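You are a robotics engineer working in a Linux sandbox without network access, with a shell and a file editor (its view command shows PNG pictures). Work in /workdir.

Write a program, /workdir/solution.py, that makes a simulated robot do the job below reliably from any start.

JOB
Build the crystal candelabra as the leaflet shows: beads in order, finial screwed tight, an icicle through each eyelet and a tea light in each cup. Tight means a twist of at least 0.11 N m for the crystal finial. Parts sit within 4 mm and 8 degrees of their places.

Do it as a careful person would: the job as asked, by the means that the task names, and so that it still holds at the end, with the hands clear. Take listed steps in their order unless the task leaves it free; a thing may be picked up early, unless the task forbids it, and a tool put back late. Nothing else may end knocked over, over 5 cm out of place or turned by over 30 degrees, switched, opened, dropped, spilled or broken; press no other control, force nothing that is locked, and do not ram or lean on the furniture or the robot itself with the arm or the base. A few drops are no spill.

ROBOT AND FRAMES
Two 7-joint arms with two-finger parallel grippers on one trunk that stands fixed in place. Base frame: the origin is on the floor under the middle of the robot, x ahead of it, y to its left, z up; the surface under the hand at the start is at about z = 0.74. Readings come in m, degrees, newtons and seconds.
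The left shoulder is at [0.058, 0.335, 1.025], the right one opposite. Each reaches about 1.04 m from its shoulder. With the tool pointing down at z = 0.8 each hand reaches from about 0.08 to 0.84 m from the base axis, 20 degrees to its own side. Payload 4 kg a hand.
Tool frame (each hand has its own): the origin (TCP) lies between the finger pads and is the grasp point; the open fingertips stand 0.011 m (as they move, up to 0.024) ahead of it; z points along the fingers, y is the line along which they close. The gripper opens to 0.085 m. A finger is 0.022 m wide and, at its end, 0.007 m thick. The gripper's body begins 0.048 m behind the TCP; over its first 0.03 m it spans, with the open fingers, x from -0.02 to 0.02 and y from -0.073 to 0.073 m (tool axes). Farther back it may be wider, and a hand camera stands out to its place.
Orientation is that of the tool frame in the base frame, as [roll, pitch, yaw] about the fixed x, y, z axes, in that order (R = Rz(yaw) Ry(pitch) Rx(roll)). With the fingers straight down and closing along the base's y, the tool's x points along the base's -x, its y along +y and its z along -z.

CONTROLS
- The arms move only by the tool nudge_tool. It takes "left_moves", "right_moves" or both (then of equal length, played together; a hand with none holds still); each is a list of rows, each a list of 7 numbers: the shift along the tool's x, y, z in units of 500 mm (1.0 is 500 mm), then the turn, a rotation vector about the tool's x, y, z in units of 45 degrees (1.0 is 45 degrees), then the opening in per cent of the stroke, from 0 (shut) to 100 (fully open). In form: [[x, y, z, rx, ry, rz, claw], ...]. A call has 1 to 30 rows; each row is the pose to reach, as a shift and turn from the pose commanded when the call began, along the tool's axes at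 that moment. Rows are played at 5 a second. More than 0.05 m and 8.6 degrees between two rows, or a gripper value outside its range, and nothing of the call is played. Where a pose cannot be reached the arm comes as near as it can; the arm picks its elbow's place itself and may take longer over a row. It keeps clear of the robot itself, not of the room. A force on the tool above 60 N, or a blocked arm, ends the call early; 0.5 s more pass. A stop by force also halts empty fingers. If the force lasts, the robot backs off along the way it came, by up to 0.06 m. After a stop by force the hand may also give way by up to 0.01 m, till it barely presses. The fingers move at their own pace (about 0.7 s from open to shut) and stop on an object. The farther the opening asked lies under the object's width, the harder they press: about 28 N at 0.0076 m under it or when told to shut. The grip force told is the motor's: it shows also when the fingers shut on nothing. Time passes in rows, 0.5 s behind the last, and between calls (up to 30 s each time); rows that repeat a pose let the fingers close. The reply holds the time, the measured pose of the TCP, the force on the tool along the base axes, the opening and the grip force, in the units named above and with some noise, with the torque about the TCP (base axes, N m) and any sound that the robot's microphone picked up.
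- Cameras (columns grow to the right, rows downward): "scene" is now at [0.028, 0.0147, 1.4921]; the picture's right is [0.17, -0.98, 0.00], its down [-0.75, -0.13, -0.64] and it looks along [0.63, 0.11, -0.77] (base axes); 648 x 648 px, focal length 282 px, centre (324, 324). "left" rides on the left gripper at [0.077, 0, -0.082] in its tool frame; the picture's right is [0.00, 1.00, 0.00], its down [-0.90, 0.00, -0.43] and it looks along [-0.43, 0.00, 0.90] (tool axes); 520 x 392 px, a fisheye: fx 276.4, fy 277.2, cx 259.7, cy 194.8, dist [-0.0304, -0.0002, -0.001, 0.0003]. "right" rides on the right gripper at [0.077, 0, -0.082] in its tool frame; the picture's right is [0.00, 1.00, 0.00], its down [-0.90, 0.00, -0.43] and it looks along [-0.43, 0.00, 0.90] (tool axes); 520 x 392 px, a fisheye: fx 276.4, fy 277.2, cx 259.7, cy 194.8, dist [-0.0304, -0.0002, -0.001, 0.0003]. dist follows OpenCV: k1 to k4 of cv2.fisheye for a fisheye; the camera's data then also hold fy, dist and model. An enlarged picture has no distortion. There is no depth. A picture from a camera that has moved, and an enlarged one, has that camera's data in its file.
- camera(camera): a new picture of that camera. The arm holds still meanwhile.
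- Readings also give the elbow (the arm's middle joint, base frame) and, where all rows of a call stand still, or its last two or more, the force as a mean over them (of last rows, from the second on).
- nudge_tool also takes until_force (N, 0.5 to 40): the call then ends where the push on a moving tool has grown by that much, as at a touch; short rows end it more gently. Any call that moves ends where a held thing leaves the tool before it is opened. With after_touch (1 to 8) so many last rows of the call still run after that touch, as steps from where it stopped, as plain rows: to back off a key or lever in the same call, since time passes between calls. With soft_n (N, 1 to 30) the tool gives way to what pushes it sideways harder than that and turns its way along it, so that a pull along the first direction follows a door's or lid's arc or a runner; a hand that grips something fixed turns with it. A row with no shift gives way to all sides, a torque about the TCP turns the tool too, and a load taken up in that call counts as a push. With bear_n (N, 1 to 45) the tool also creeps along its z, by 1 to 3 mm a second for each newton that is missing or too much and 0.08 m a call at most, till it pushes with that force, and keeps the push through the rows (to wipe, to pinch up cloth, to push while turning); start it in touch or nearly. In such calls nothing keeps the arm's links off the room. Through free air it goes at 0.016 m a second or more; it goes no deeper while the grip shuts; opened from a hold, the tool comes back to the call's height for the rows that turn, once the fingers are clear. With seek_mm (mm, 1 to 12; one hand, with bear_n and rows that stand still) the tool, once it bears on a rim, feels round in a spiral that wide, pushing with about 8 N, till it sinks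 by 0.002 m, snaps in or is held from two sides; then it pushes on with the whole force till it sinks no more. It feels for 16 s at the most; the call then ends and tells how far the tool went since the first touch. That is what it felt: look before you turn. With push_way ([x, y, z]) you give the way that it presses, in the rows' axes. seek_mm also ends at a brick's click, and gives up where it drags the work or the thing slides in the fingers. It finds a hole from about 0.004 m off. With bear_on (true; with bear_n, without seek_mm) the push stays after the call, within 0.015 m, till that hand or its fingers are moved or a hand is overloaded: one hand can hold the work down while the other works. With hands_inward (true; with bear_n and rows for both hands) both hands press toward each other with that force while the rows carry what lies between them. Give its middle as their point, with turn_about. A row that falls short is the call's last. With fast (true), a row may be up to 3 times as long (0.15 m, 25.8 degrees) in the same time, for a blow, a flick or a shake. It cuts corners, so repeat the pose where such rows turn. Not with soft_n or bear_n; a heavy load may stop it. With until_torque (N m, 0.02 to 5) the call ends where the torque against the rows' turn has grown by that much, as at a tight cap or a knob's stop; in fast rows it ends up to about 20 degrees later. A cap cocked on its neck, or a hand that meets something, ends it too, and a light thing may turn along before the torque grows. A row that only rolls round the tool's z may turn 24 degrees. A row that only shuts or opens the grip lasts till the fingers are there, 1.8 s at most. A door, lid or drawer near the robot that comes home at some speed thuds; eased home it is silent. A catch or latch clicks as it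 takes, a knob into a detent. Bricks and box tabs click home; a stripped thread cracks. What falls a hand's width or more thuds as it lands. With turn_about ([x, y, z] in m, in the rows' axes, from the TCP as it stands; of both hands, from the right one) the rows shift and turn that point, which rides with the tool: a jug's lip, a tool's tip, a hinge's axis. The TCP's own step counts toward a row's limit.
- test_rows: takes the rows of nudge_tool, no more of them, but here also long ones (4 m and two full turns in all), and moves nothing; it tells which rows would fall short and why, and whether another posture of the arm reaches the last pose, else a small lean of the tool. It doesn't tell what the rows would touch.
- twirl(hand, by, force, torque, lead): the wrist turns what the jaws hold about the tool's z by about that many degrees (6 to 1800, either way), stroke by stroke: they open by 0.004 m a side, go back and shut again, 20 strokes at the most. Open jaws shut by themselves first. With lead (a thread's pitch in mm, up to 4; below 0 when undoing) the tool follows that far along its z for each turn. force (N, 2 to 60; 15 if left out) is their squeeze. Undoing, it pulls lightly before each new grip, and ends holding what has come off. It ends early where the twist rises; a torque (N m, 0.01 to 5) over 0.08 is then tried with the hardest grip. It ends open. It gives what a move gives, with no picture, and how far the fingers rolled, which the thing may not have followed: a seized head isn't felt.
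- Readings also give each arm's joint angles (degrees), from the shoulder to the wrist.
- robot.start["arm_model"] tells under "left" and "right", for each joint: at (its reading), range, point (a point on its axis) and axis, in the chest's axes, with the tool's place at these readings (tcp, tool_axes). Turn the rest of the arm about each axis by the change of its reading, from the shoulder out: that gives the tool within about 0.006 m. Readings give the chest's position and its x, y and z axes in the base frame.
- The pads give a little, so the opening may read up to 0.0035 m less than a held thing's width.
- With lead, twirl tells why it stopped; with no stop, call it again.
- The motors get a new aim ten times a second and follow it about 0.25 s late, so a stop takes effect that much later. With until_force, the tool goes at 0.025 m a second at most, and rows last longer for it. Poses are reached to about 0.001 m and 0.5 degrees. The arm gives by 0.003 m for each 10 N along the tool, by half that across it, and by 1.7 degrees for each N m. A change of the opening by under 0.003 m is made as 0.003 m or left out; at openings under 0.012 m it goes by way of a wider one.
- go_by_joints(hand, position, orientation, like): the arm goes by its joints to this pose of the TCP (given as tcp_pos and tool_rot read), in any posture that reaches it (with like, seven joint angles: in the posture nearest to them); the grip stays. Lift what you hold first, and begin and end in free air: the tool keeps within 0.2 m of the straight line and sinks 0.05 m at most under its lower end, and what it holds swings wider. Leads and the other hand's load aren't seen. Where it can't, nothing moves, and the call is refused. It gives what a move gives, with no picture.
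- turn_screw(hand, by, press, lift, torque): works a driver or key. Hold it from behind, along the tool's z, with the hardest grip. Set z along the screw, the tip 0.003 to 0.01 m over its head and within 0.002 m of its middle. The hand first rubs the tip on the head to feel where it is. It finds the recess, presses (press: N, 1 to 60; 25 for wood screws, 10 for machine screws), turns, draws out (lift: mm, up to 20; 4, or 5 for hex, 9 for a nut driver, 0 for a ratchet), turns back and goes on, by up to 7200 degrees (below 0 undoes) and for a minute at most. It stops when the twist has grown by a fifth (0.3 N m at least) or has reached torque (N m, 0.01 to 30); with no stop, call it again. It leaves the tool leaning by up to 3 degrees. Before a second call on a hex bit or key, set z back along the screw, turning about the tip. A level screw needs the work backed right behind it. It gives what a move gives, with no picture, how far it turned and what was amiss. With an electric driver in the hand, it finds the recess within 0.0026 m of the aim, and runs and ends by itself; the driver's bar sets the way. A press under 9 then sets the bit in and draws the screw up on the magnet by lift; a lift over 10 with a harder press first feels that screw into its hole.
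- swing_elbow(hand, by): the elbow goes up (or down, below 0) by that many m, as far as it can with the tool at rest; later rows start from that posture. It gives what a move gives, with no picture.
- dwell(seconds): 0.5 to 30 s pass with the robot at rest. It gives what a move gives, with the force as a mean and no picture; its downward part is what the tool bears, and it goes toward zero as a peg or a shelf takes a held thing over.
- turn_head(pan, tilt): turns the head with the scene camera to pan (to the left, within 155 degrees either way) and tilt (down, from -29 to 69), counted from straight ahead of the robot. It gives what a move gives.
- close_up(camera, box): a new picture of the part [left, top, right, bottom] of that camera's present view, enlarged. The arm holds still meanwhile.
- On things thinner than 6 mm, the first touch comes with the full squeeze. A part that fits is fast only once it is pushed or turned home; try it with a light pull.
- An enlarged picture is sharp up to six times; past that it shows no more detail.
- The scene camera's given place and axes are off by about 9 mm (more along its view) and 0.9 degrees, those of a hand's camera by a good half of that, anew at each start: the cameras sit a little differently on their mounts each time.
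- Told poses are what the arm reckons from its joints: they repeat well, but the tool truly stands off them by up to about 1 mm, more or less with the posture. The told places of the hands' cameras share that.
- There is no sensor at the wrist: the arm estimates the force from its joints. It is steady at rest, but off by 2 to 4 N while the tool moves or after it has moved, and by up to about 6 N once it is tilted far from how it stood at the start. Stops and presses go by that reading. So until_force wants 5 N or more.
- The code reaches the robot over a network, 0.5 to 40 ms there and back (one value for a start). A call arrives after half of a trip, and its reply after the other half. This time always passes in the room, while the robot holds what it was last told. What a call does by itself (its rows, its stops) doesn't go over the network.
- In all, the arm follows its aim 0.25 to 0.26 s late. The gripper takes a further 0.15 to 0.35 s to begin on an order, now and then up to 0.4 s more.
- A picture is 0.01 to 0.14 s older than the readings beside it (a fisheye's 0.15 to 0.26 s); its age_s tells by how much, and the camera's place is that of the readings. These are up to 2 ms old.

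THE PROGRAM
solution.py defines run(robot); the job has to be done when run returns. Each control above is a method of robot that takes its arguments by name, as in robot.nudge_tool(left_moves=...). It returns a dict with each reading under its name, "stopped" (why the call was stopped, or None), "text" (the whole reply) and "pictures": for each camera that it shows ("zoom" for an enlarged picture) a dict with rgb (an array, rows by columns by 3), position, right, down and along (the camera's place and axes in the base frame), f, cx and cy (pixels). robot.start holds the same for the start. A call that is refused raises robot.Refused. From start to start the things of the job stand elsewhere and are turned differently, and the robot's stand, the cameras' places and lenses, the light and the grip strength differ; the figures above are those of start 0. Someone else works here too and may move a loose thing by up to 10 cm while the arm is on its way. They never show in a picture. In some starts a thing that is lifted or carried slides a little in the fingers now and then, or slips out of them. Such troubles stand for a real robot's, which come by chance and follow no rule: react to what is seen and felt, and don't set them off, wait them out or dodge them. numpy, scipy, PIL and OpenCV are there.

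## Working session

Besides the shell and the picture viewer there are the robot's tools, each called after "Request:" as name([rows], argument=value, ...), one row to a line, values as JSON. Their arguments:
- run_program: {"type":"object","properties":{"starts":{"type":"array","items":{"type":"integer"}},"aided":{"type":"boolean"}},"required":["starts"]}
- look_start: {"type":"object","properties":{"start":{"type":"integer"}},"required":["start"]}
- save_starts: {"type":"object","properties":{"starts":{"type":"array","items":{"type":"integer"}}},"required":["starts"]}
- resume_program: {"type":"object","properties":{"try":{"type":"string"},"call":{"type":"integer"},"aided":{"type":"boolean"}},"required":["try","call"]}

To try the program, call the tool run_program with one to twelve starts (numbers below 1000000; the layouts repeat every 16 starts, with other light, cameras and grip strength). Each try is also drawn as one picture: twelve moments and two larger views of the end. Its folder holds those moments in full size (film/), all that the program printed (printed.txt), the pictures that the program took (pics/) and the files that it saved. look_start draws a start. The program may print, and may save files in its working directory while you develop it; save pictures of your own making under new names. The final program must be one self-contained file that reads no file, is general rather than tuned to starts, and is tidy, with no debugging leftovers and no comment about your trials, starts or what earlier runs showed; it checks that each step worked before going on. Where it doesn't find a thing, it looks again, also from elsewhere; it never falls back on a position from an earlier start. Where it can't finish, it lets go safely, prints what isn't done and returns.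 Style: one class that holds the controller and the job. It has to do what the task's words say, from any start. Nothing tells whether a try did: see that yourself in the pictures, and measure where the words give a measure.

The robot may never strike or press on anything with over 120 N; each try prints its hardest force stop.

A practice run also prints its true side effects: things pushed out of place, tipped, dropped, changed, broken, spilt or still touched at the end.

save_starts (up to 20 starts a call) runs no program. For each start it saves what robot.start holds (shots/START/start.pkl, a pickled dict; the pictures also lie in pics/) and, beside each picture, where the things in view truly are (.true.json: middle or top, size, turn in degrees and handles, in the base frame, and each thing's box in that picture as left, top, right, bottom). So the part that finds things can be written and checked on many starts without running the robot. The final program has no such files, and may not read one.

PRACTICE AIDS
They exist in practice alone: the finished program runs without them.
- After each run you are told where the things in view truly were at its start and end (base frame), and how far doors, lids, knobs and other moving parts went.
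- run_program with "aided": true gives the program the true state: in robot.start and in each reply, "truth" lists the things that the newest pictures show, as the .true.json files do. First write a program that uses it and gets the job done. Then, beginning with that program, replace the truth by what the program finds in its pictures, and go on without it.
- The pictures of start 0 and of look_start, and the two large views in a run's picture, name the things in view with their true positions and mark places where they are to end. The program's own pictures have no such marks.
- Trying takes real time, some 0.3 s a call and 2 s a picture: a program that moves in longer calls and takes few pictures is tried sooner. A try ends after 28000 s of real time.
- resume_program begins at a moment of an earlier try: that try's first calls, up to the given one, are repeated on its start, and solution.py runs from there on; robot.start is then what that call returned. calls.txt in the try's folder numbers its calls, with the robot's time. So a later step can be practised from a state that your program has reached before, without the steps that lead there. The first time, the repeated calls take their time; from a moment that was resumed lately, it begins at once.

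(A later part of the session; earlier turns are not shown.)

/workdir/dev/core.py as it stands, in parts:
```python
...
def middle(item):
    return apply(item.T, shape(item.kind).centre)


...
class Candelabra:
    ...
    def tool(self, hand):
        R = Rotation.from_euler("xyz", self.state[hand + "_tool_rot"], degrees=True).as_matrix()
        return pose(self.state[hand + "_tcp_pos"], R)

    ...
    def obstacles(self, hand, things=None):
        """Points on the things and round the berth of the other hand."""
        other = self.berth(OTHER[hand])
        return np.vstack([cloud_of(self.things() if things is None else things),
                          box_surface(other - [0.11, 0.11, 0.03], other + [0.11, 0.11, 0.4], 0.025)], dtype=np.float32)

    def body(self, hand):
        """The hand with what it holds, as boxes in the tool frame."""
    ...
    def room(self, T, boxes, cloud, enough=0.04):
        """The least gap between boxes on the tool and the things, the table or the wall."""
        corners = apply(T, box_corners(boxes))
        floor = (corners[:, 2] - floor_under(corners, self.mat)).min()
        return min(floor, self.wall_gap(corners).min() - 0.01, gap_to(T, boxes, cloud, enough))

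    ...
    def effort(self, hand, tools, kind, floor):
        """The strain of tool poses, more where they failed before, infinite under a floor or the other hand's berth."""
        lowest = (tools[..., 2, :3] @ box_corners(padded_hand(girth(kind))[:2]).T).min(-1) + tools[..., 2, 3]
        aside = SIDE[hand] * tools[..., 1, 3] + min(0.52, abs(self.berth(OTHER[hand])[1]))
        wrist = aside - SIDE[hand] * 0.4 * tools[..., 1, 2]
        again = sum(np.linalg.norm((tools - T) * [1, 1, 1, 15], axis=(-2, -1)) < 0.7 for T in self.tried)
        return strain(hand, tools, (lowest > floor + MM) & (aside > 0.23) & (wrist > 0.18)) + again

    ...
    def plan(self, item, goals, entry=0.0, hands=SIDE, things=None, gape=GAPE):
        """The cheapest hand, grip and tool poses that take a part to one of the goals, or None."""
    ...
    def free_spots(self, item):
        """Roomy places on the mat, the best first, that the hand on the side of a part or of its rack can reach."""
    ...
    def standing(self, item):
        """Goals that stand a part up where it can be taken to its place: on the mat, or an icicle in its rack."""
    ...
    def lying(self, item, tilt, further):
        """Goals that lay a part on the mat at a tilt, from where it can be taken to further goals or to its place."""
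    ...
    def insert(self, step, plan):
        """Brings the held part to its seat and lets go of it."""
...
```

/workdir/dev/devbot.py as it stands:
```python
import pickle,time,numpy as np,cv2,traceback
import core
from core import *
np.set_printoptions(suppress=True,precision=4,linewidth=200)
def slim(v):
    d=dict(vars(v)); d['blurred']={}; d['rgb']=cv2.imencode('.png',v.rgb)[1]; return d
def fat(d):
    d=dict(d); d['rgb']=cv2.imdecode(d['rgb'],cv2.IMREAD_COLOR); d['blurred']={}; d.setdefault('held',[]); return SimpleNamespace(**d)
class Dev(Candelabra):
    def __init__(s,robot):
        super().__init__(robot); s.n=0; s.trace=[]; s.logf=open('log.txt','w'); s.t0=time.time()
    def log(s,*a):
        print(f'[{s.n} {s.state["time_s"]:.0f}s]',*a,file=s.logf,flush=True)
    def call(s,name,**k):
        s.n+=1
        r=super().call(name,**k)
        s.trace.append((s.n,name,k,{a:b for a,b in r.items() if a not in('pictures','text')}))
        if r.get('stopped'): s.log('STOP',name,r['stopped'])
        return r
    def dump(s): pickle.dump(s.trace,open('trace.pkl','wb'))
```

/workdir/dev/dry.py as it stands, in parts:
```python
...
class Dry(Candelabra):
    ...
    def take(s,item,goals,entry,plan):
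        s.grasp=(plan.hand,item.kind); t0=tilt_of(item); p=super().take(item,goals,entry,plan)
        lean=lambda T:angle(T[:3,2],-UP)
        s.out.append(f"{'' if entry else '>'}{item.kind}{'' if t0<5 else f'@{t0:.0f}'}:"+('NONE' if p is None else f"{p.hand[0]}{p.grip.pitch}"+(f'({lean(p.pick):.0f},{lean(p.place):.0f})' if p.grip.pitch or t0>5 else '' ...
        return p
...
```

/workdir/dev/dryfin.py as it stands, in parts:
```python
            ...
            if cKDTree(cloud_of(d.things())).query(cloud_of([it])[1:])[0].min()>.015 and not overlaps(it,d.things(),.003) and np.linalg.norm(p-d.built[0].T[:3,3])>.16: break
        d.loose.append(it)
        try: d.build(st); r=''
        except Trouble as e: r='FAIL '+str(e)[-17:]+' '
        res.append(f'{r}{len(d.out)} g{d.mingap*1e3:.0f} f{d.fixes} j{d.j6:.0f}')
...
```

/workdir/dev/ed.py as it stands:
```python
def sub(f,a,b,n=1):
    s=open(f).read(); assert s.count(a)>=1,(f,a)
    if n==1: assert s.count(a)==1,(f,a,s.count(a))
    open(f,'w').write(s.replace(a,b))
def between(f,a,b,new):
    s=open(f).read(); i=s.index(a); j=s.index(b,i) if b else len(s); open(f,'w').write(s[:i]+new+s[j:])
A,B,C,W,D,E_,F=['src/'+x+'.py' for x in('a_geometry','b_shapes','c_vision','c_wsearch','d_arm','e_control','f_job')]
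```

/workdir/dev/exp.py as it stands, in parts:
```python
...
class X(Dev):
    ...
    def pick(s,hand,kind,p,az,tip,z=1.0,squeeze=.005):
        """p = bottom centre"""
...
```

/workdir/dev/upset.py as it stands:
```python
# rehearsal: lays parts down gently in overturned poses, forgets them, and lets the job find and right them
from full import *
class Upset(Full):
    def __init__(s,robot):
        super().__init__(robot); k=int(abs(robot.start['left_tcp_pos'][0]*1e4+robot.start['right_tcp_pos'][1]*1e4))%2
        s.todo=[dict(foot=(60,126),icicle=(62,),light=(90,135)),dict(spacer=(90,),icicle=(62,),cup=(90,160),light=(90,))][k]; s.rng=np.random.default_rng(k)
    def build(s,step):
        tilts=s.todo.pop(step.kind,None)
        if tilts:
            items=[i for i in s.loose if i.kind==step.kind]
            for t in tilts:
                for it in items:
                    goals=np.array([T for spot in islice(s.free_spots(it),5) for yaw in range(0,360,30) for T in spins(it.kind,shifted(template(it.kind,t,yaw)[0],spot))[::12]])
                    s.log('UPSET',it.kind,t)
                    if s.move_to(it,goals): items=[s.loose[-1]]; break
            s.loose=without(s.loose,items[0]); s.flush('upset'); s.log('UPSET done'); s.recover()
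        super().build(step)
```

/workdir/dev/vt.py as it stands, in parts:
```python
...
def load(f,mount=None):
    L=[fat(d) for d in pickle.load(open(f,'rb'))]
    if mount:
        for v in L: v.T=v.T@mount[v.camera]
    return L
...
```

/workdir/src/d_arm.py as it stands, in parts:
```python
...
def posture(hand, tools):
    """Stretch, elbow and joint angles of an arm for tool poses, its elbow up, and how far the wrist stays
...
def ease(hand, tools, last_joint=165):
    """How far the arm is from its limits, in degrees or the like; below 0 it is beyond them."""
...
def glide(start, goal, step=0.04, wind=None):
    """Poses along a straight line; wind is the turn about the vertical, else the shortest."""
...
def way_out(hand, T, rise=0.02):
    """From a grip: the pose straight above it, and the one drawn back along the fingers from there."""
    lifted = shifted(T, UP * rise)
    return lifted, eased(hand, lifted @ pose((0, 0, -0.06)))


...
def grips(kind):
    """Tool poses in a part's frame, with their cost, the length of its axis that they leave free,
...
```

```bash
cd /workdir && python - <<'E'
import sys; sys.path.insert(0,'dev')
from ed import *
sub('dev/dryfin.py',"        d.loose.append(it)\n","        d.loose.append(it)\n        if os.environ.get('I') and str(_) not in os.environ['I'].split(','): continue\n")
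sub('dev/dryfin.py',"r='FAIL '+str(e)[-17:]+' '","r='FAIL '+str(e)[-17:]+' '; os.environ.get('I') and print(d.out,[f.name for f in traceback.extract_tb(e.__traceback__)]); pickle.dump(vars(d)|dict(robot=None),open('/tmp/d.pkl','wb'))")
sub('dev/dry.py',"+f' {p.cost:.1f}'))","+f' {p.cost:.1f}'+(f' {p.pick[:2,3].round(2)}>{p.place[:2,3].round(2)}' if os.environ.get('I') else '')))")
E
(I=2,7 N=12 timeout 560 python dev/dryfin.py 10 > o1.txt 2>&1 & I=11 N=12 timeout 560 python dev/dryfin.py 14 > o2.txt 2>&1; wait); cat o1.txt o2.txt
```

```text
['PULL', 'PULL', 'PULL', 'PULL', 'PULL', 'PULL'] ['<module>', 'build', 'fetch']
['PULL', 'PULL', 'PULL', 'PULL', 'PULL', 'PULL'] ['<module>', 'build', 'fetch']
10 FAIL ould be picked up 6 g108 f2 j47 | FAIL ould be picked up 6 g98 f3 j59
[] ['<module>', 'build', 'fetch', 'make_way', 'shift', 'move_to', 'take', 'take', 'look_twice', 'travel', 'route']
14 FAIL or the right hand 0 g1000 f0 j78
```

```bash
cd /workdir && cat > /tmp/a.py <<'E'
import sys; sys.path.insert(0,'dev')
from dry import *
n=int(sys.argv[1]); c=Dry(n); r=c.robot; vars(c).update(pickle.load(open(f'/tmp/d{n}.pkl','rb'))); c.robot=r
it=[i for i in c.loose if i.kind=='finial'][0]; print(middle(it),it.T[:3,2])
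if n==10:
    g=c.standing(it); print('stand',g[::24,:2,3].round(2).tolist()); print('spots',[s[:2].round(2).tolist() for s in c.free_spots(it)])
    l=c.lying(it,90,g); print('lying',[(T[:2,3].round(2).tolist(),round(np.degrees(np.arctan2(T[1,2],T[0,2])))) for T in l[::2]]); print(c.plan(it,l))
    for h in SIDE:
        print(h,[int(np.isfinite(c.effort(h,g[i:i+24]@[x for x in grips('finial') if x.pitch==45][0].T,'finial',MAT_TOP)).sum()) for i in range(0,len(g),24)])
else:
    T=c.tried[-1]; print(T[:3,3],T[:3,2],ease('right',T)); B=way_out('right',T)[1]; S=c.tool('right')
    for P in glide(S,B,.03): a=posture('right',P); print(P[:3,3].round(3),f'{ease("right",P):.0f} bend {a.bend:.0f}',np.round(a.joints[4:]),f"{c.room(P,c.body('right'),c.obstacles('right')):.3f}")
E
I=2 N=12 python dev/dryfin.py 10 >/dev/null; mv /tmp/d.pkl /tmp/d10.pkl; I=11 N=12 python dev/dryfin.py 14 > /dev/null; mv /tmp/d.pkl /tmp/d14.pkl; python /tmp/a.py 10; python /tmp/a.py 14
```

```text
[ 0.7181 -0.1262  0.7606] [ 0.4695 -0.8829  0.    ]
stand [[0.39, 0.29]]
spots [[0.72, -0.13], [0.67, -0.11], [0.7, -0.07], [0.65, -0.05], [0.67, 0.0], [0.63, -0.15], [0.62, -0.09], [0.64, 0.06], [0.58, -0.05], [0.44, 0.12], [0.39, 0.29], [0.59, 0.07]]
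lying []
None
left [3]
right [3]
[ 0.5385 -0.1524  0.7616] [-0.9563  0.2924  0.    ]
[ 0.5233 -0.1515  0.7781] [ 0.7192 -0.0661 -0.6917] 2.2511670685330856
[ 0.48  -0.301  1.039] 15 bend 72 [ -6.  72. 101.] 0.040
[ 0.48  -0.293  1.029] 14 bend 67 [-6. 67. 93.] 0.040
[ 0.48  -0.285  1.018] 12 bend 62 [-6. 62. 85.] 0.040
[ 0.48  -0.277  1.008] 11 bend 57 [-6. 57. 77.] 0.040
[ 0.48  -0.269  0.997] 10 bend 52 [-5. 52. 69.] 0.040
[ 0.48  -0.261  0.987] 9 bend 47 [-4. 47. 61.] 0.040
[ 0.48  -0.253  0.976] 9 bend 42 [-3. 42. 51.] 0.040
[ 0.48  -0.245  0.966] 9 bend 38 [-1. 36. 42.] 0.040
[ 0.48  -0.237  0.955] 10 bend 35 [ 1. 31. 31.] 0.040
[ 0.48  -0.228  0.945] 10 bend 33 [ 5. 25. 19.] 0.040
[ 0.48  -0.22   0.934] 5 bend 30 [12. 20.  3.] 0.040
[ 0.48  -0.212  0.924] 0 bend 28 [ 24.  15. -17.] 0.040
[ 0.48  -0.204  0.913] -3 bend 26 [ 46.  12. -48.] 0.040
[ 0.48  -0.196  0.903] -4 bend 25 [ 78.  11. -88.] 0.040
[ 0.48  -0.188  0.892] -1 bend 23 [ 104.   14. -124.] 0.040
[ 0.48  -0.18   0.882] 4 bend 22 [ 118.   19. -148.] 0.040
[ 0.48  -0.172  0.871] -1 bend 22 [ 126.   24. -166.] 0.040
[ 0.48  -0.164  0.861] -15 bend 21 [ 130.   30. -180.] 0.040
[ 0.48  -0.156  0.85 ] -3 bend 21 [132.  35. 168.] 0.035
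[ 0.48  -0.147  0.84 ] 8 bend 22 [132.  41. 157.] 0.030
```

```bash
cd /workdir && cat solution.py && wc -l src/*.py && cat src/d_arm.py
```

```text
import sys
sys.path.insert(0,'/workdir/dev')
from upset import *
def run(robot): go(robot,cls=Upset)
   106 src/a_geometry.py
   185 src/b_shapes.py
   236 src/c_vision.py
   302 src/c_wsearch.py
   247 src/d_arm.py
   404 src/e_control.py
   519 src/f_job.py
  1999 total

# -------------------------------------------------------------------------- arms

SIDE, OTHER = {"left": 1, "right": -1}, {"left": "right", "right": "left"}
DOWN = np.diag([-1.0, 1.0, -1.0])
CAMERA = pose((0.077, 0, -0.082), about_y(-25.5) @ about_z(90))
STROKE = 0.085
CHEST, UPPER_ARM, FOREARM, WRIST = UP * 1.025, 0.4208, 0.3143, 0.3095
CORNERS = np.array(list(product((False, True), repeat=3)))
ELBOW_TO_LEFT = np.radians(8)


def tool_turn(azimuth, lean=0.0):
    """Fingers down with the camera facing this azimuth, then leaned that way."""
    return about_z(azimuth) @ about_y(-lean) @ DOWN


def tilt_and_yaw(R):
    tilt = swing(-UP, R[:, 2])
    return turn_vector(tilt), heading(tilt.T @ R @ DOWN)


def shoulder(hand):
    return CHEST + [0.06, 0.333 * SIDE[hand], 0]


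def posture(hand, tools):
    """Stretch, elbow and joint angles of an arm for tool poses, its elbow up, and how far the wrist stays
    bent if the elbow strays outward: a straight wrist throws the elbow about."""
    side, z, y = SIDE[hand], tools[..., :3, 2], tools[..., :3, 1]
    line = tools[..., :3, 3] - WRIST * z - shoulder(hand)
    stretch, way = np.linalg.norm(line, axis=-1, keepdims=True), unit(line)
    length = np.clip(stretch, 0.12, UPPER_ARM + FOREARM - MM)
    along = (UPPER_ARM ** 2 - FOREARM ** 2 + length ** 2) / (2 * length)
    left = unit(np.cross(UP, way))
    out = np.cos(ELBOW_TO_LEFT) * np.cross(way, left) + np.sin(ELBOW_TO_LEFT) * left
    upper = along * way + np.sqrt(UPPER_ARM ** 2 - along ** 2) * out
    fore = unit(length * way - upper)
    hinge2, hinge4, hinge6 = unit(np.cross(UP, upper)), unit(np.cross(upper, fore)), unit(np.cross(fore, z))

    def between(a, b, axis):
        return np.degrees(np.arctan2((np.cross(a, b) * axis).sum(-1), (a * b).sum(-1)))

    joints = [side * between(hinge2, np.array([0, 1, 0]), UP), between(UP, upper, hinge2),
              side * between(hinge2, hinge4, unit(upper)), between(upper, fore, hinge4),
              side * between(hinge4, hinge6, fore), between(fore, z, hinge6), side * between(-hinge6, y, z)]
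    bend = np.degrees(np.arccos((z * way).sum(-1).clip(-1, 1)) - np.arccos((fore * way).sum(-1)))
    return SimpleNamespace(stretch=stretch[..., 0], elbow=shoulder(hand) + upper, joints=joints,
                           bend=bend + 100 * np.maximum(0, side * (z * left).sum(-1) - 0.1),
                           ahead=(upper * np.cross(left, UP)).sum(-1))


def ease(hand, tools, last_joint=165):
    """How far the arm is from its limits, in degrees or the like; below 0 it is beyond them."""
    arm = posture(hand, tools)
    across = np.linalg.norm((tools[..., :3, 3] - WRIST * tools[..., :3, 2] - shoulder(OTHER[hand]))[..., :2], axis=-1)
    return np.min([(0.722 - arm.stretch) * 500, (arm.stretch - 0.26) * 500, (arm.ahead - 0.03) * 200,
                   150 - np.abs(arm.joints[4]), 111 - arm.joints[5], arm.joints[5] - 15, arm.bend - 10,
                   last_joint - np.abs(arm.joints[6]), (across - 0.3) * 200], axis=0)


def linkage(model, joints):
    """An arm at these joint angles: the pose of its tool, how each joint moves that, and its elbow."""
    T, points, axes = pose(CHEST), [], []
    for point, axis, change in zip(np.array(model["point"]), unit(model["axis"]), np.radians(joints - model["at"])):
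        points.append(apply(T, point))
        axes.append(T[:3, :3] @ axis)
        T = T @ turned(np.eye(4), turn(axis * change), point)
    T = T @ pose(model["tcp"], np.transpose(model["tool_axes"]))
    return T, np.c_[np.cross(axes, T[:3, 3] - points), axes].T, points[3]


def elbow_track(model, joints, path):
    """Where the elbow goes while an arm follows a path with the least motion of its joints."""
    joints, track = np.array(joints, float), []
    for goal in path:
        for share in 1 / np.array([4, 3, 2, 1, 1]):
            T, motion, elbow = linkage(model, joints)
            miss = np.r_[goal[:3, 3] - T[:3, 3], turn_vector(goal[:3, :3] @ T[:3, :3].T)]
            joints += share * np.degrees(motion.T @ np.linalg.solve(motion @ motion.T + 1e-5 * np.eye(6), miss))
        track.append(elbow)
    return np.array(track)


def glide(start, goal, step=0.04, wind=None):
    """Poses along a straight line; wind is the turn about the vertical, else the shortest."""
    (tilt0, yaw0), (tilt1, yaw1) = tilt_and_yaw(start[:3, :3]), tilt_and_yaw(goal[:3, :3])
    wind = wrap(yaw1 - yaw0) if wind is None else wind
    shift = goal[:3, 3] - start[:3, 3]
    sweep = np.hypot(wind, np.degrees(np.linalg.norm(tilt1 - tilt0)))
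    count = max(1, int(np.ceil(max(np.linalg.norm(shift) / step, sweep / 7))))
    return [pose(start[:3, 3] + s * shift, turn(tilt0 + s * (tilt1 - tilt0)) @ tool_turn(yaw0 + s * wind))
            for s in np.arange(1, count + 1) / count]


def gap_to(T, boxes, cloud, enough=0.04):
    """The least gap between boxes on the tool and a cloud, up to enough; below 0 if a point is inside."""
    local, gap = cv2.transform(cloud[None], inverse(T)[:3]), enough
    local = local[:, cv2.inRange(local, boxes[:, 0].min(0) - gap, boxes[:, 1].max(0) + gap)[0] > 0]
    for low, high in boxes if local.size else ():
        near = cv2.inRange(local, low - gap, high + gap)[0] > 0
        if near.any():
            over = np.maximum(low - local[0, near], local[0, near] - high)
            gap = min(gap, (np.linalg.norm(np.maximum(over, 0), axis=1) + np.minimum(over.max(1), 0)).min())
    return gap


def box_corners(boxes):
    return np.where(CORNERS, boxes[:, None, 1], boxes[:, None, 0]).reshape(-1, 3)


def strain(hand, tools, usable):
    """What it costs an arm to work at the usable ones of these poses; infinite where it cannot."""
    lean, roll = np.degrees(np.arccos(np.clip(-tools[..., 2, 2], -1, 1))), np.abs(tools[..., 2, 1])
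    usable, cost = usable & (lean < 53) & (roll < 0.42), (lean / 40) ** 2 + 3 * roll
    spare = np.minimum(ease(hand, tools[usable]), 158 - np.abs(posture(hand, tools[usable]).joints[6]))
    cost[usable] += np.where(spare > 1, 2 * np.exp(-np.abs(spare) / 12), np.inf)
    return np.where(usable, cost, np.inf)


def eased(hand, T):
    """A pose leaned to or from the shoulder by as little as the arm needs."""
    axis = unit(np.cross(UP, shoulder(hand) - T[:3, 3]))
    options = np.array([turned(T, turn(axis * np.radians(lean)), T[:3, 3]) for lean in either_way(12, 3)])
    return options[np.argmax(np.minimum(ease(hand, options), 3))]


def way_out(hand, T, rise=0.02):
    """From a grip: the pose straight above it, and the one drawn back along the fingers from there."""
    lifted = shifted(T, UP * rise)
    return lifted, eased(hand, lifted @ pose((0, 0, -0.06)))


# ------------------------------------------------------------------------- grips

# The width between the pads, the band of a part's height that they press on, and how low they may reach.
BANDS = {"foot": (48.5, 0, 7, 1.5), "spacer": (27.6, 1, 9, 1.5), "bead": (32.5, 10.6, 17.4, 6),
         "ball": (42.8, 14.4, 23.6, 10), "crown": (26, 9, 18, 9.7), "finial": (26, 21, 31.5, 16),
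         "icicle": (14.4, 49, 59, 49.5), "cup": (45, 22, 35, 20), "light": (37.8, 1, 18, 11.5)}
PITCHES = [0] + [sign * pitch for pitch in (12, 24, 36, 45, 60, 75, 90, 105, 120, 135) for sign in (1, -1)]
# The tilts by way of which an overturned part is set upright.
STAGES = {"foot": (48, 128), "cup": (49, 90), "light": (90,)}
GAPE, NARROW, SQUEEZE, RELEASE = 14 * MM, 8 * MM, 5.5 * MM, 9 * MM


def girth(kind):
    return BANDS[kind][0] * MM


@lru_cache(None)
def padded_hand(width):
    """The hand's boxes with a margin all round, but for the tips of the pads."""
    margin = np.full((len(hand_boxes(width)), 3), 2.5 * MM)
    margin[:2], margin[2:4] = (0, 1.5 * MM, 0), 1.5 * MM
    return hand_boxes(width) + np.stack([-margin, margin], axis=1)


@lru_cache(None)
def grips(kind):
    """Tool poses in a part's frame, with their cost, the length of its axis that they leave free,
    and how far short of its seat they have to let go of it."""
    width, bottom, top, lowest = np.array(BANDS[kind]) * MM
    tip, boxes, found = fingertip(width), hand_boxes(width), []
    band = np.linspace(bottom, top, 30)[:, None] * UP
    lifts = (0, -3.5, 3) + (-9, -11, -13) * (kind == "icicle")
    for pitch, lift, aside in product(PITCHES, lifts, either_way(10, 2.5)):
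        R = about_y(pitch) @ DOWN
        corners = np.array([[-11 * MM, 0, tip], [11 * MM, 0, tip]]) @ R.T
        T = pose([aside * MM - corners[:, 0].mean(), 0, lowest + lift * MM - corners[:, 2].min()], R)
        x, _, z = apply(inverse(T), band).T
        inside = np.clip(np.minimum(11 * MM - np.abs(x), tip - z) / (3 * MM), 0, 1)
        hold = inside.mean() * max(1.0, (top - bottom) / (8 * MM))
        if hold > 0.28 and gap_to(T, boxes[4:], shape(kind).cloud) > 3 * MM:
            enter, leave = cross_box(inverse(T)[:3, 3], R[2], boxes[4:, 0] - 9 * MM, boxes[4:, 1] + 9 * MM)
            off_middle = abs(inside @ x) / inside.sum()
            cost = 2 * max(0.0, 1 - hold) + off_middle / (15 * MM) + abs(pitch) / 90 + abs(lift) / 20
            found.append(SimpleNamespace(T=T, pitch=pitch, lift=lift, cost=cost, short=-lift * MM * (lift < -4),
                                         free=enter[leave > enter].min(initial=1.0)))
    return found


def band_of(kind):
    return UP * np.mean(BANDS[kind][1:3]) * MM


def rough_grips(item):
    """Tool poses that have a part between the fingers, however it lies, and its width at each."""
    points, found = cloud_of([item])[1:], []
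    hearts = [apply(item.T, band_of(item.kind))] + [middle(item)] * (item.kind == "icicle")
    for heart, azimuth, lean, twist in product(hearts, range(0, 360, 12), either_way(48, 12), either_way(30, 30)):
        R = tool_turn(azimuth, lean) @ about_z(twist)
        x, y, _ = ((points - heart) @ R).T
        for aside in either_way(6 * MM, 6 * MM):
            low, high = np.percentile(y[np.abs(x - aside) < 14 * MM], [0, 100])
            width = round(high - low, 3)
            T = pose(heart + R @ [aside, (low + high) / 2, 5 * MM - fingertip(width)], R)
            lift = points[:, 2].min() + 2 * MM - apply(T, box_corners(padded_hand(width + RELEASE)[:2]))[:, 2].min()
            if lift < 6 * MM:
                found.append((shifted(T, UP * max(0.0, lift)), width))
    return map(np.array, zip(*found))


def spins(kind, T, step=15):
    """The poses in which a part is the same as at T."""
    if kind != "crown":
        T = pose(T[:3, 3], about_z(np.degrees(np.arctan2(T[1, 2], T[0, 2]))) @ about_y(angle(T[:3, 2], UP)))
    return np.array([T @ pose(R=about_z(yaw)) for yaw in range(0, 360, 90 if kind == "crown" else step)])


def upturned(item):
    return item.T @ pose(UP * shape(item.kind).height, about_y(180))


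def rise_of(item):
    """How far a part is lifted straight up: an icicle has to leave its rack."""
    return SPIKE + 8 * MM if hangs(item) else 0.02


def centred(kind, grip):
    """A part's pose in the tool frame once the pads have pushed it into their middle."""
    band = apply(grip, band_of(kind))
    grip = turned(grip, swing(grip[:3, 2], grip[:3, 2] * [1, 0, 1]), band)
    return shifted(grip, -band * [0, 1, 0])


def cheapest(options, costs, extra, limit):
    """The option whose cost and extra cost together are the least under a limit, and that sum."""
    best = None
    for i in np.argsort(costs):
        if costs[i] >= limit - 0.05:
            break
        total = costs[i] + extra(options[i])
        if total < limit:
            best, limit = options[i], total
    return best, limit


def cost_unless(possible):
    return 0.0 if possible else np.inf


class Trouble(Exception):
    """A step did not go as meant; the job looks again and tries anew until a step's troubles weigh too much."""

    def __init__(self, text, weight=2):
        super().__init__(text)
        self.weight = weight
```

```bash
cd /workdir && cat src/e_control.py
```

```text
# --------------------------------------------------------------------------- job

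# Along the mat: where an elbow would meet the wall, and where the hands wait.
WALL, BERTHS = -0.54, {"left": 0.44, "right": -0.34}
# Survey stations: the camera's place on the mat (away from the robot, toward the hand's
# own side), the way it faces (degrees toward that side) and the tool's lean.
STATIONS = [(-0.10, 0.20, 50, 12), (-0.03, -0.04, 90, 0), (-0.03, 0.13, 90, 0), (-0.03, 0.28, 90, 5),
            (0.11, 0.28, 180, -8), (0.11, 0.08, 200, -12), (-0.03, 0.22, 270, 10)]
ELSEWHERE = [(0, 0, 0, 0), (-0.06, 0.05, 25, 0), (0.05, 0.03, -25, 0)]


def leaflet_steps():
    """The leaflet's order: each part's place on an earlier part, and the height over it at which they first meet."""
    stem = [("foot", 13), ("bead", 39), ("spacer", 67), ("ball", 77), ("spacer", 115), ("crown", 125), ("bead", 143),
            ("finial", 171)]
    rows = ([(kind, BASE, (0, 0, z), 183 - z) for kind, z in stem]
            + [("icicle", CROWN, (*at, -40), 48) for at in EYELETS]
            + [("cup", CROWN, (*at, 2), 13) for at in SOCKETS])
    rows += [("light", number, (0, 0, 25), 10) for number, row in enumerate(rows, 1) if row[0] == "cup"]
    return [SimpleNamespace(number=number, kind=kind, host=host, T=pose(np.array(at) * MM), entry=entry * MM)
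            for number, (kind, host, at, entry) in enumerate(rows, 1)]


BASE, CROWN, FINIAL = 0, 6, 8
STEPS = leaflet_steps()
# The finial's thread: its length and pitch, the twist (N m) at which it is taken as tight,
# and how far the hand pushes down on it so that the base does not turn along.
THREAD, LEAD, TWIST, PRESS = 6 * MM, MM, 0.2, 3 * MM
# A part that stops within SEATED of its seat is in; a plan that costs over AWKWARD is worth a change of grip.
SEATED, AWKWARD = 4.5 * MM, 7
PATIENCE = 16


class Candelabra:
    """The controller of the two arms and the job that it does with them."""

    def __init__(self, robot):
        self.robot = robot
        self.state = dict(robot.start)
        self.lens = dict(robot.start["pictures"])
        self.opening = {hand: STROKE for hand in SIDE}
        self.mount = {}
        self.parked = set()
        self.held = None
        self.mat = None
        self.scenery, self.built, self.loose, self.refuted = [], {}, [], []
        self.surveys = 0
        self.offered = {}
        self.tried, self.failures = [], Counter()
        self.screwed, self.tight, self.inspected = 0, False, False

    # ---- controls

    def call(self, name, **arguments):
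        reply = getattr(self.robot, name)(**arguments)
        self.state.update(reply)
        return reply

    def tool(self, hand):
        R = Rotation.from_euler("xyz", self.state[hand + "_tool_rot"], degrees=True).as_matrix()
        return pose(self.state[hand + "_tcp_pos"], R)

    def width(self, hand):
        return round(float(np.clip(self.state[hand + "_grip_width"], 0, STROKE)), 3)

    def still_held(self):
        hand = self.held.hand
        return self.state[hand + "_gripper_force"] > 6 and self.width(hand) > self.held.width - 4.5 * MM

    def play(self, hand, poses, **options):
        """Runs the hand through poses; tells why it stopped early, if it did."""
        while poses:
            if self.safe_count(hand, poses[:28], 0.03) < len(poses[:28]):
                raise Trouble(f"the {hand} elbow has no room")
            origin, rows = inverse(self.tool(hand)), []
            for T in poses[:28]:
                row = origin @ T
                rows.append([*(row[:3, 3] / 0.5).tolist(), *(np.degrees(turn_vector(row[:3, :3])) / 45).tolist(),
                             100 * self.opening[hand] / STROKE])
            stopped = self.call("nudge_tool", **{hand + "_moves": rows}, **options)["stopped"]
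            if self.held is not None and not self.still_held():
                raise Trouble(f"the {self.held.kind} slipped out", 1)
            if stopped:
                return stopped
            poses = poses[28:]
            if poses and not self.is_at(hand, T, 8 * MM, 1.4):
                return "fell short"
        return None

    def is_at(self, hand, T, distance, degrees):
        off = inverse(T) @ self.tool(hand)
        return np.linalg.norm(off[:3, 3]) < distance and np.degrees(np.linalg.norm(turn_vector(off[:3, :3]))) < degrees

    def move(self, hand, goal, row=0.02, **options):
        """A straight move that has to arrive."""
        stopped = self.play(hand, glide(self.tool(hand), goal, row) + [goal] * 2, **options)
        if stopped or not self.is_at(hand, goal, 4 * MM, 2):
            raise Trouble(f"the {hand} hand did not arrive ({stopped})")

    def roll(self, hand, degrees, push):
        """Pushes the hand on along its fingers and then rolls it about them."""
        turns = [0, *np.linspace(0, degrees, max(3, abs(degrees) // 15) + 1), degrees]
        rows = [[0, 0, push / 0.5, 0, 0, float(part) / 45, 100 * self.opening[hand] / STROKE] for part in turns]
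        if stopped := self.call("nudge_tool", **{hand + "_moves": rows})["stopped"]:
            raise Trouble(f"the {hand} hand did not turn ({stopped})")

    def set_opening(self, hand, width):
        self.opening[hand] = float(np.clip(width, 0, STROKE))
        self.play(hand, [self.tool(hand)] * 3)

    # ---- room to move

    def parts(self):
        return list(self.built.values())

    def things(self):
        return self.scenery + self.parts() + self.loose

    def wall_gap(self, points):
        return apply(inverse(self.mat), points)[..., 1] - WALL

    def safe_count(self, hand, path, gap):
        """How many poses of a path the hand can take before its elbow closes in on the wall to within a gap."""
        track = elbow_track(self.state["arm_model"][hand], self.state[hand + "_joint angles"], [self.tool(hand), *path])
        now, *gaps = self.wall_gap(track)
        return int(np.argmin(np.r_[gaps, -1] > min(gap, now - 3 * MM)))

    def berth(self, hand):
        return np.array([shoulder(hand)[0] + 0.42, apply(self.mat, [0, BERTHS[hand], 0])[1], 1.05])

    def obstacles(self, hand, things=None):
        """Points on the things and round the berth of the other hand."""
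        other = self.berth(OTHER[hand])
        return np.vstack([cloud_of(self.things() if things is None else things),
                          box_surface(other - [0.11, 0.11, 0.03], other + [0.11, 0.11, 0.4], 0.025)], dtype=np.float32)

    def body(self, hand):
        """The hand with what it holds, as boxes in the tool frame."""
        boxes = hand_boxes(max(self.width(hand), round(self.opening[hand], 3)))
        if self.held is None or self.held.hand != hand:
            return boxes
        cloud = apply(self.held.grip, shape(self.held.kind).cloud)
        slices = np.array_split(cloud[np.argsort(cloud[:, 0])], 8)
        return np.concatenate([boxes, [[points.min(0) - [MM, 0, 0], points.max(0) + [MM, 0, 0]] for points in slices]])

    def room(self, T, boxes, cloud, enough=0.04):
        """The least gap between boxes on the tool and the things, the table or the wall."""
        corners = apply(T, box_corners(boxes))
        floor = (corners[:, 2] - floor_under(corners, self.mat)).min()
        return min(floor, self.wall_gap(corners).min() - 0.01, gap_to(T, boxes, cloud, enough))

    def wrist_follows(self, hand, path):
        """Whether the last joint stays in its range along a path from where the hand is."""
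        joint = np.unwrap(posture(hand, np.array([self.tool(hand), *path])).joints[6], period=360)
        joint += 360 * round((self.state[hand + "_joint angles"][6] - joint[0]) / 360)
        return abs(joint[-1]) < 168 and np.abs(joint).max() < max(168, abs(joint[0]) + 8)

    def raised(self, hand, T, height):
        """A pose above T, drawn to or from the shoulder as far as the arm needs."""
        above = shifted(T, UP * max(0.0, height - T[2, 3]))
        inward = unit((shoulder(hand) - T[:3, 3]) * [1, 1, 0])
        options = np.array([shifted(above, inward * d) for d in either_way(0.2, 0.01)])
        return options[np.argmax(np.minimum(ease(hand, options), min(1.0, ease(hand, T))))]

    def route(self, hand, goal, margin=0.02):
        """The lowest clear path to a pose that the arm can follow."""
        start, boxes, cloud = self.tool(hand), self.body(hand), self.obstacles(hand)
        ends = [(T[:3, 3], self.room(T, boxes, cloud)) for T in (start, goal)]
        limit = min(0.0, *ease(hand, np.array([start, goal]), np.inf)) - 3
        shortest = wrap(tilt_and_yaw(goal[:3, :3])[1] - tilt_and_yaw(start[:3, :3])[1])
        best, backs = (-0.7 * margin, None), [(0, 0), (0.07, 0.07), (0, 0.07), (0.07, 0)]
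        for back, height, level in product(backs, [0, *np.arange(0.84, 1.13, 0.04)], (False, True)):
            if 0 < height < min(start[2, 3], goal[2, 3]):
                continue
            outer = [T @ pose(-UP * by) for T, by in zip((start, goal), back)]
            tops = [pose(T[:3, 3], tool_turn(tilt_and_yaw(T[:3, :3])[1])) if level else T for T in outer]
            corners = [start, outer[0], *(self.raised(hand, T, height) for T in tops), outer[1], goal]
            for wind in (shortest, shortest - 360 * np.sign(shortest)):
                legs = [(a, b, wind if i == 2 else None) for i, (a, b) in enumerate(zip(corners, corners[1:]))
                        if i == 2 or not np.allclose(a, b)]
                fine = [T for a, b, w in legs for T in glide(a, b, 0.012, w)]
                if ease(hand, np.array(fine), np.inf).min() < limit or not self.wrist_follows(hand, fine):
                    continue
                spare = 0.0
                for T in fine:
                    needed = min(margin, *(gap - MM + 0.1 * np.linalg.norm(T[:3, 3] - p) for p, gap in ends))
                    room = self.room(T, boxes, cloud, margin)
                    spare = min(spare, room - needed)
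                    if spare <= best[0] or room < min(needed - MM, 0.3 * needed):
                        break
                else:
                    best = (spare, [T for a, b, w in legs for T in [*glide(a, b, 0.035, w), b]])
                    if spare > -2 * MM:
                        return best[1]
        if best[1] is None:
            raise Trouble(f"no clear way for the {hand} hand")
        return best[1]

    def travel(self, hand, goal):
        """Takes the hand to a pose round everything that is known, and lets it settle."""
        try:
            path = self.route(hand, goal)
        except Trouble:
            self.park(hand)
            path = self.route(hand, goal)
        self.parked.discard(hand)
        self.go_along(hand, path)

    def go_along(self, hand, path):
        """Runs a path in pieces between which the elbow is kept off the wall."""
        path = path + path[-1:] * 2
        while path:
            self.mind_elbow(hand)
            count = max(1, self.safe_count(hand, path[:24] if len(path) > 27 else path, 0.075))
            part, path = path[:count], path[count:]
            stopped = self.play(hand, part)
            if stopped or not self.is_at(hand, part[-1], 8 * MM, 3):
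                raise Trouble(f"the {hand} hand did not arrive ({stopped})")

    def mind_elbow(self, hand):
        """In free air, brings a strayed elbow back up and away from the wall."""
        T, elbow = self.tool(hand), np.array(self.state[hand + "_elbow"])
        wanted = posture(hand, T)
        strayed = (np.linalg.norm(elbow - wanted.elbow) > 0.08
                   or self.wall_gap(elbow) < min(0.11, self.wall_gap(wanted.elbow) - 0.025))
        if (strayed and wanted.ahead > 0.02 and abs(wanted.joints[6] - self.state[hand + "_joint angles"][6]) < 60
                and abs(wanted.joints[6]) < 170 and self.room(T, self.body(hand), self.obstacles(hand)) > 0.035):
            with suppress(self.robot.Refused):
                self.call("go_by_joints", hand=hand, position=self.state[hand + "_tcp_pos"],
                          orientation=self.state[hand + "_tool_rot"], like=[float(joint) for joint in wanted.joints])
        if self.wall_gap(self.state[hand + "_elbow"]) < min(0.1, self.wall_gap(wanted.elbow) - 0.07):
            self.call("swing_elbow", hand=hand, by=0.2)

    def park(self, hand):
        """Takes a hand out of the other's way."""
        if hand not in self.parked:
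            options = np.array([pose(self.berth(hand), tool_turn(azimuth)) for azimuth in range(0, 360, 15)])
            joint = np.clip(self.state[hand + "_joint angles"][6], -110, 110)
            goal = options[np.argmin(np.abs(posture(hand, options).joints[6] - joint))]
            self.go_along(hand, self.route(hand, goal))
            self.parked.add(hand)

    # ---- cameras

    def view_of(self, camera, picture):
        return SimpleNamespace(rgb=picture["rgb"], blurred={}, held=[], f=picture["f"],
                               centre=np.array([picture["cx"], picture["cy"]]) - 0.5,
                               T=told_pose(picture) @ self.mount.get(camera, np.eye(4)),
                               hands=[(self.tool(hand), self.width(hand)) for hand in SIDE])

    def zoom(self, camera, box):
        reply = self.call("close_up", camera=camera, box=[int(round(side)) for side in box])
        return self.view_of(camera, reply["pictures"]["zoom"])

    def eye(self, hand, T):
        return T @ CAMERA @ self.mount.get(hand, np.eye(4))

    def look(self, hand, point, radius):
        """An enlarged picture of the space within radius of a point."""
        local = apply(inverse(self.eye(hand, self.tool(hand))), point)
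        centre = fisheye_pixels(self.lens[hand], local)
        half = np.clip(self.lens[hand]["f"] * radius / np.linalg.norm(local), 44, 180)
        centre = np.clip(centre, half, np.array(self.lens[hand]["rgb"].shape[1::-1]) - half)
        return self.zoom(hand, [*(centre - half), *(centre + half)])

    def in_hand(self, T):
        return [] if self.held is None else [thing(self.held.kind, T @ self.held.grip)]

    def look_twice(self, hand, T, point, radius, hiders):
        """Pictures of a level ring round a point from the two best places near T."""
        probes = np.array([point + radius * about_z(yaw)[:, 0] for yaw in range(0, 360, 30)])
        boxes, cloud, places = self.body(hand), self.obstacles(hand), []
        needed = min(0.012, self.room(T, boxes, cloud) - 2 * MM)
        for shift in product(either_way(0.054, 0.018), either_way(0.054, 0.018), (0, 0.025)):
            V = shifted(T, shift)
            eye = self.eye(hand, V)
            pixels = fisheye_pixels(self.lens[hand], apply(inverse(eye), probes))
            seen = ((pixels > 25) & (pixels < np.array(self.lens[hand]["rgb"].shape[1::-1]) - 25)).all(1)
            seen &= ~behind_hands(probes, eye[:3, 3], [(V, self.width(hand))], 3 * MM)
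            seen &= ~behind_things(probes, eye[:3, 3], hiders + self.in_hand(V))
            if ease(hand, V) > -1:
                places.append((seen.mean() - 2 * np.linalg.norm(shift), V, eye[:3, 3] - point))
        chosen = []
        for _ in range(2):
            places.sort(key=lambda place: -place[0] - sum(min(angle(place[2], way), 16) / 25 for *_, way in chosen))
            chosen += islice((place for place in places if self.room(place[1], boxes, cloud) > needed), 1)
        views = []
        for _, V, _ in chosen[::-1]:
            self.travel(hand, V)
            views.append(self.look(hand, point, radius + 0.022))
        return views

    # ---- survey

    def find_mat(self):
        for pan, tilt in [(None, None), (0, 55), (20, 55), (-20, 55), (0, 40)]:
            if pan is not None:
                self.call("turn_head", pan=pan, tilt=tilt)
            self.mat = mat_in(self.view_of("scene", self.call("camera", camera="scene")["pictures"]["scene"]))
            if self.mat is not None:
                return
        raise Trouble("the mat was not found")

    def station(self, hand, away, aside, azimuth, lean):
        """A tool pose that holds the camera high over a place of the mat, or as near as is easy."""
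        side, cloud = SIDE[hand], self.obstacles(hand)
        for change, inward in product(either_way(30, 15), either_way(0.24, 0.02)):
            R = tool_turn(heading(self.mat) + side * azimuth + change, lean)
            T = pose(apply(self.mat, [away - inward, side * aside, 0.39]) - R @ CAMERA[:3, 3], R)
            if (ease(hand, T) > 2 and abs(posture(hand, T).joints[6]) < 145
                    and self.room(T, self.body(hand), cloud) > 0.03):
                return T
        return None

    def scan(self, hand):
        """Pictures of the table from the hand's stations; the first scan also calibrates its camera."""
        self.park(OTHER[hand])
        self.opening[hand] = STROKE
        views, wide, spots = [], [], np.zeros((0, 3))
        for place in np.add(STATIONS, ELSEWHERE[self.surveys % len(ELSEWHERE)]):
            T = self.station(hand, *place)
            if T is None:
                continue
            self.travel(hand, T)
            if hand not in self.mount:
                wide.append(self.call("camera", camera=hand)["pictures"][hand])
            eye = self.eye(hand, T)
            for column, row in product((140, 260, 380), (65, 185)):
                ray = eye[:3, :3] @ fisheye_rays(self.lens[hand], np.array([[column, row]]))[0]
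                spot = apply(inverse(self.mat), eye[:3, 3] + ray * (MAT_TOP - eye[2, 3]) / ray[2])
                if -0.24 < spot[0] < 0.42 and -0.68 < spot[1] < 0.68:
                    views.append(self.zoom(hand, [column - 65, row - 65, column + 65, row + 65]))
        if wide:
            mount, spots = mounting_error(wide)
            if len(spots) < 100:
                raise Trouble(f"the {hand} camera could not be calibrated")
            self.mount[hand] = mount
            for view in views:
                view.T = view.T @ mount
        return views, spots

    def scan_all(self):
        """Both hands' pictures of the table, and the spots in space that calibrating their cameras gave."""
        if self.mat is None:
            self.find_mat()
        views, spots = zip(*(self.scan(hand) for hand in sorted(SIDE, key=self.parked.__contains__)))
        self.surveys += 1
        return sum(views, []), np.vstack(spots)

    def make_out(self, views, spots):
        """Finds everything on the table anew; a part that was lost near its place may have fallen into it."""
        self.mat = fit(thing("mat", self.mat), views, (), 12 * MM, 1.5 * MM,
                       leeway([0.02, 0.02, 1e-5], [0.001, 0.001, 5])).T
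        leaflet = [item for item in self.scenery if item.kind == "leaflet"] or leaflet_in(spots, self.mat, views)
        layers = edge_layers(views, self.mat)
        racks = {item.kind: item for item in search(views, layers, self.mat, RACKS, leaflet, self.scenery)}
        self.scenery = leaflet + list(racks.values())
        bases = [stood_up(guess).T for guess in guesses(layers, self.mat, "base", 0)[:4]]
        known = self.built.setdefault(BASE, thing("base", self.mat))
        self.find_candelabra([known.T, *bases], views)
        if len(racks) < len(RACKS):
            raise Trouble("not found: " + ", ".join(RACKS.keys() - racks))
        for step in self.steps_left():
            if step.number in self.offered and step.host in self.built:
                self.confirm(step)
        wanted = Counter(step.kind for step in self.steps_left())
        earlier, self.loose = self.loose, icicles_in(racks["icicle rack"], views)
        wanted["icicle"] = max(0, wanted["icicle"] - len(self.loose))
        self.loose += search(views, layers, self.mat, wanted, self.things(), earlier, self.refuted)

    def find_candelabra(self, bases, views):
        """Fits the base from the best of some poses, and then the crown, which has a little play on the rod."""
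        self.refit(BASE, [pose([*T[:2, 3], MAT_TOP], T[:3, :3]) for T in bases], views)
        if CROWN in self.built:
            self.refit(CROWN, [self.built[CROWN].T @ pose(R=about_z(yaw)) for yaw in (0, -5, 5)], views)

    def refit(self, number, poses, views):
        part, fits = self.built[number], []
        before = part.T
        for T in poses:
            self.follow(number, squared(T, before))
            fits.append(fit(part, best_views(views, part, 5), without(self.parts(), part), 3 * MM, 0.6 * MM, UPRIGHT))
        best = max(fits, key=lambda found: found.score)
        self.follow(number, best.T if best.score > 0.35 else before)
        if best.score <= 0.35:
            raise Trouble(f"the {part.kind} was not found")

    def follow(self, number, T):
        """Notes that a built part, with all that it carries, is at T."""
        change, carried = T @ inverse(self.built[number].T), {number}
        for step in STEPS:
            if step.host in carried:
                carried.add(step.number)
        for other in carried & self.built.keys():
            self.built[other].T = change @ self.built[other].T

    def steps_left(self):
        return [step for step in STEPS if step.number not in self.built]

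    def missing(self):
        """How many of each kind are still needed and were not found."""
        return Counter(step.kind for step in self.steps_left()) - Counter(item.kind for item in self.loose)
```

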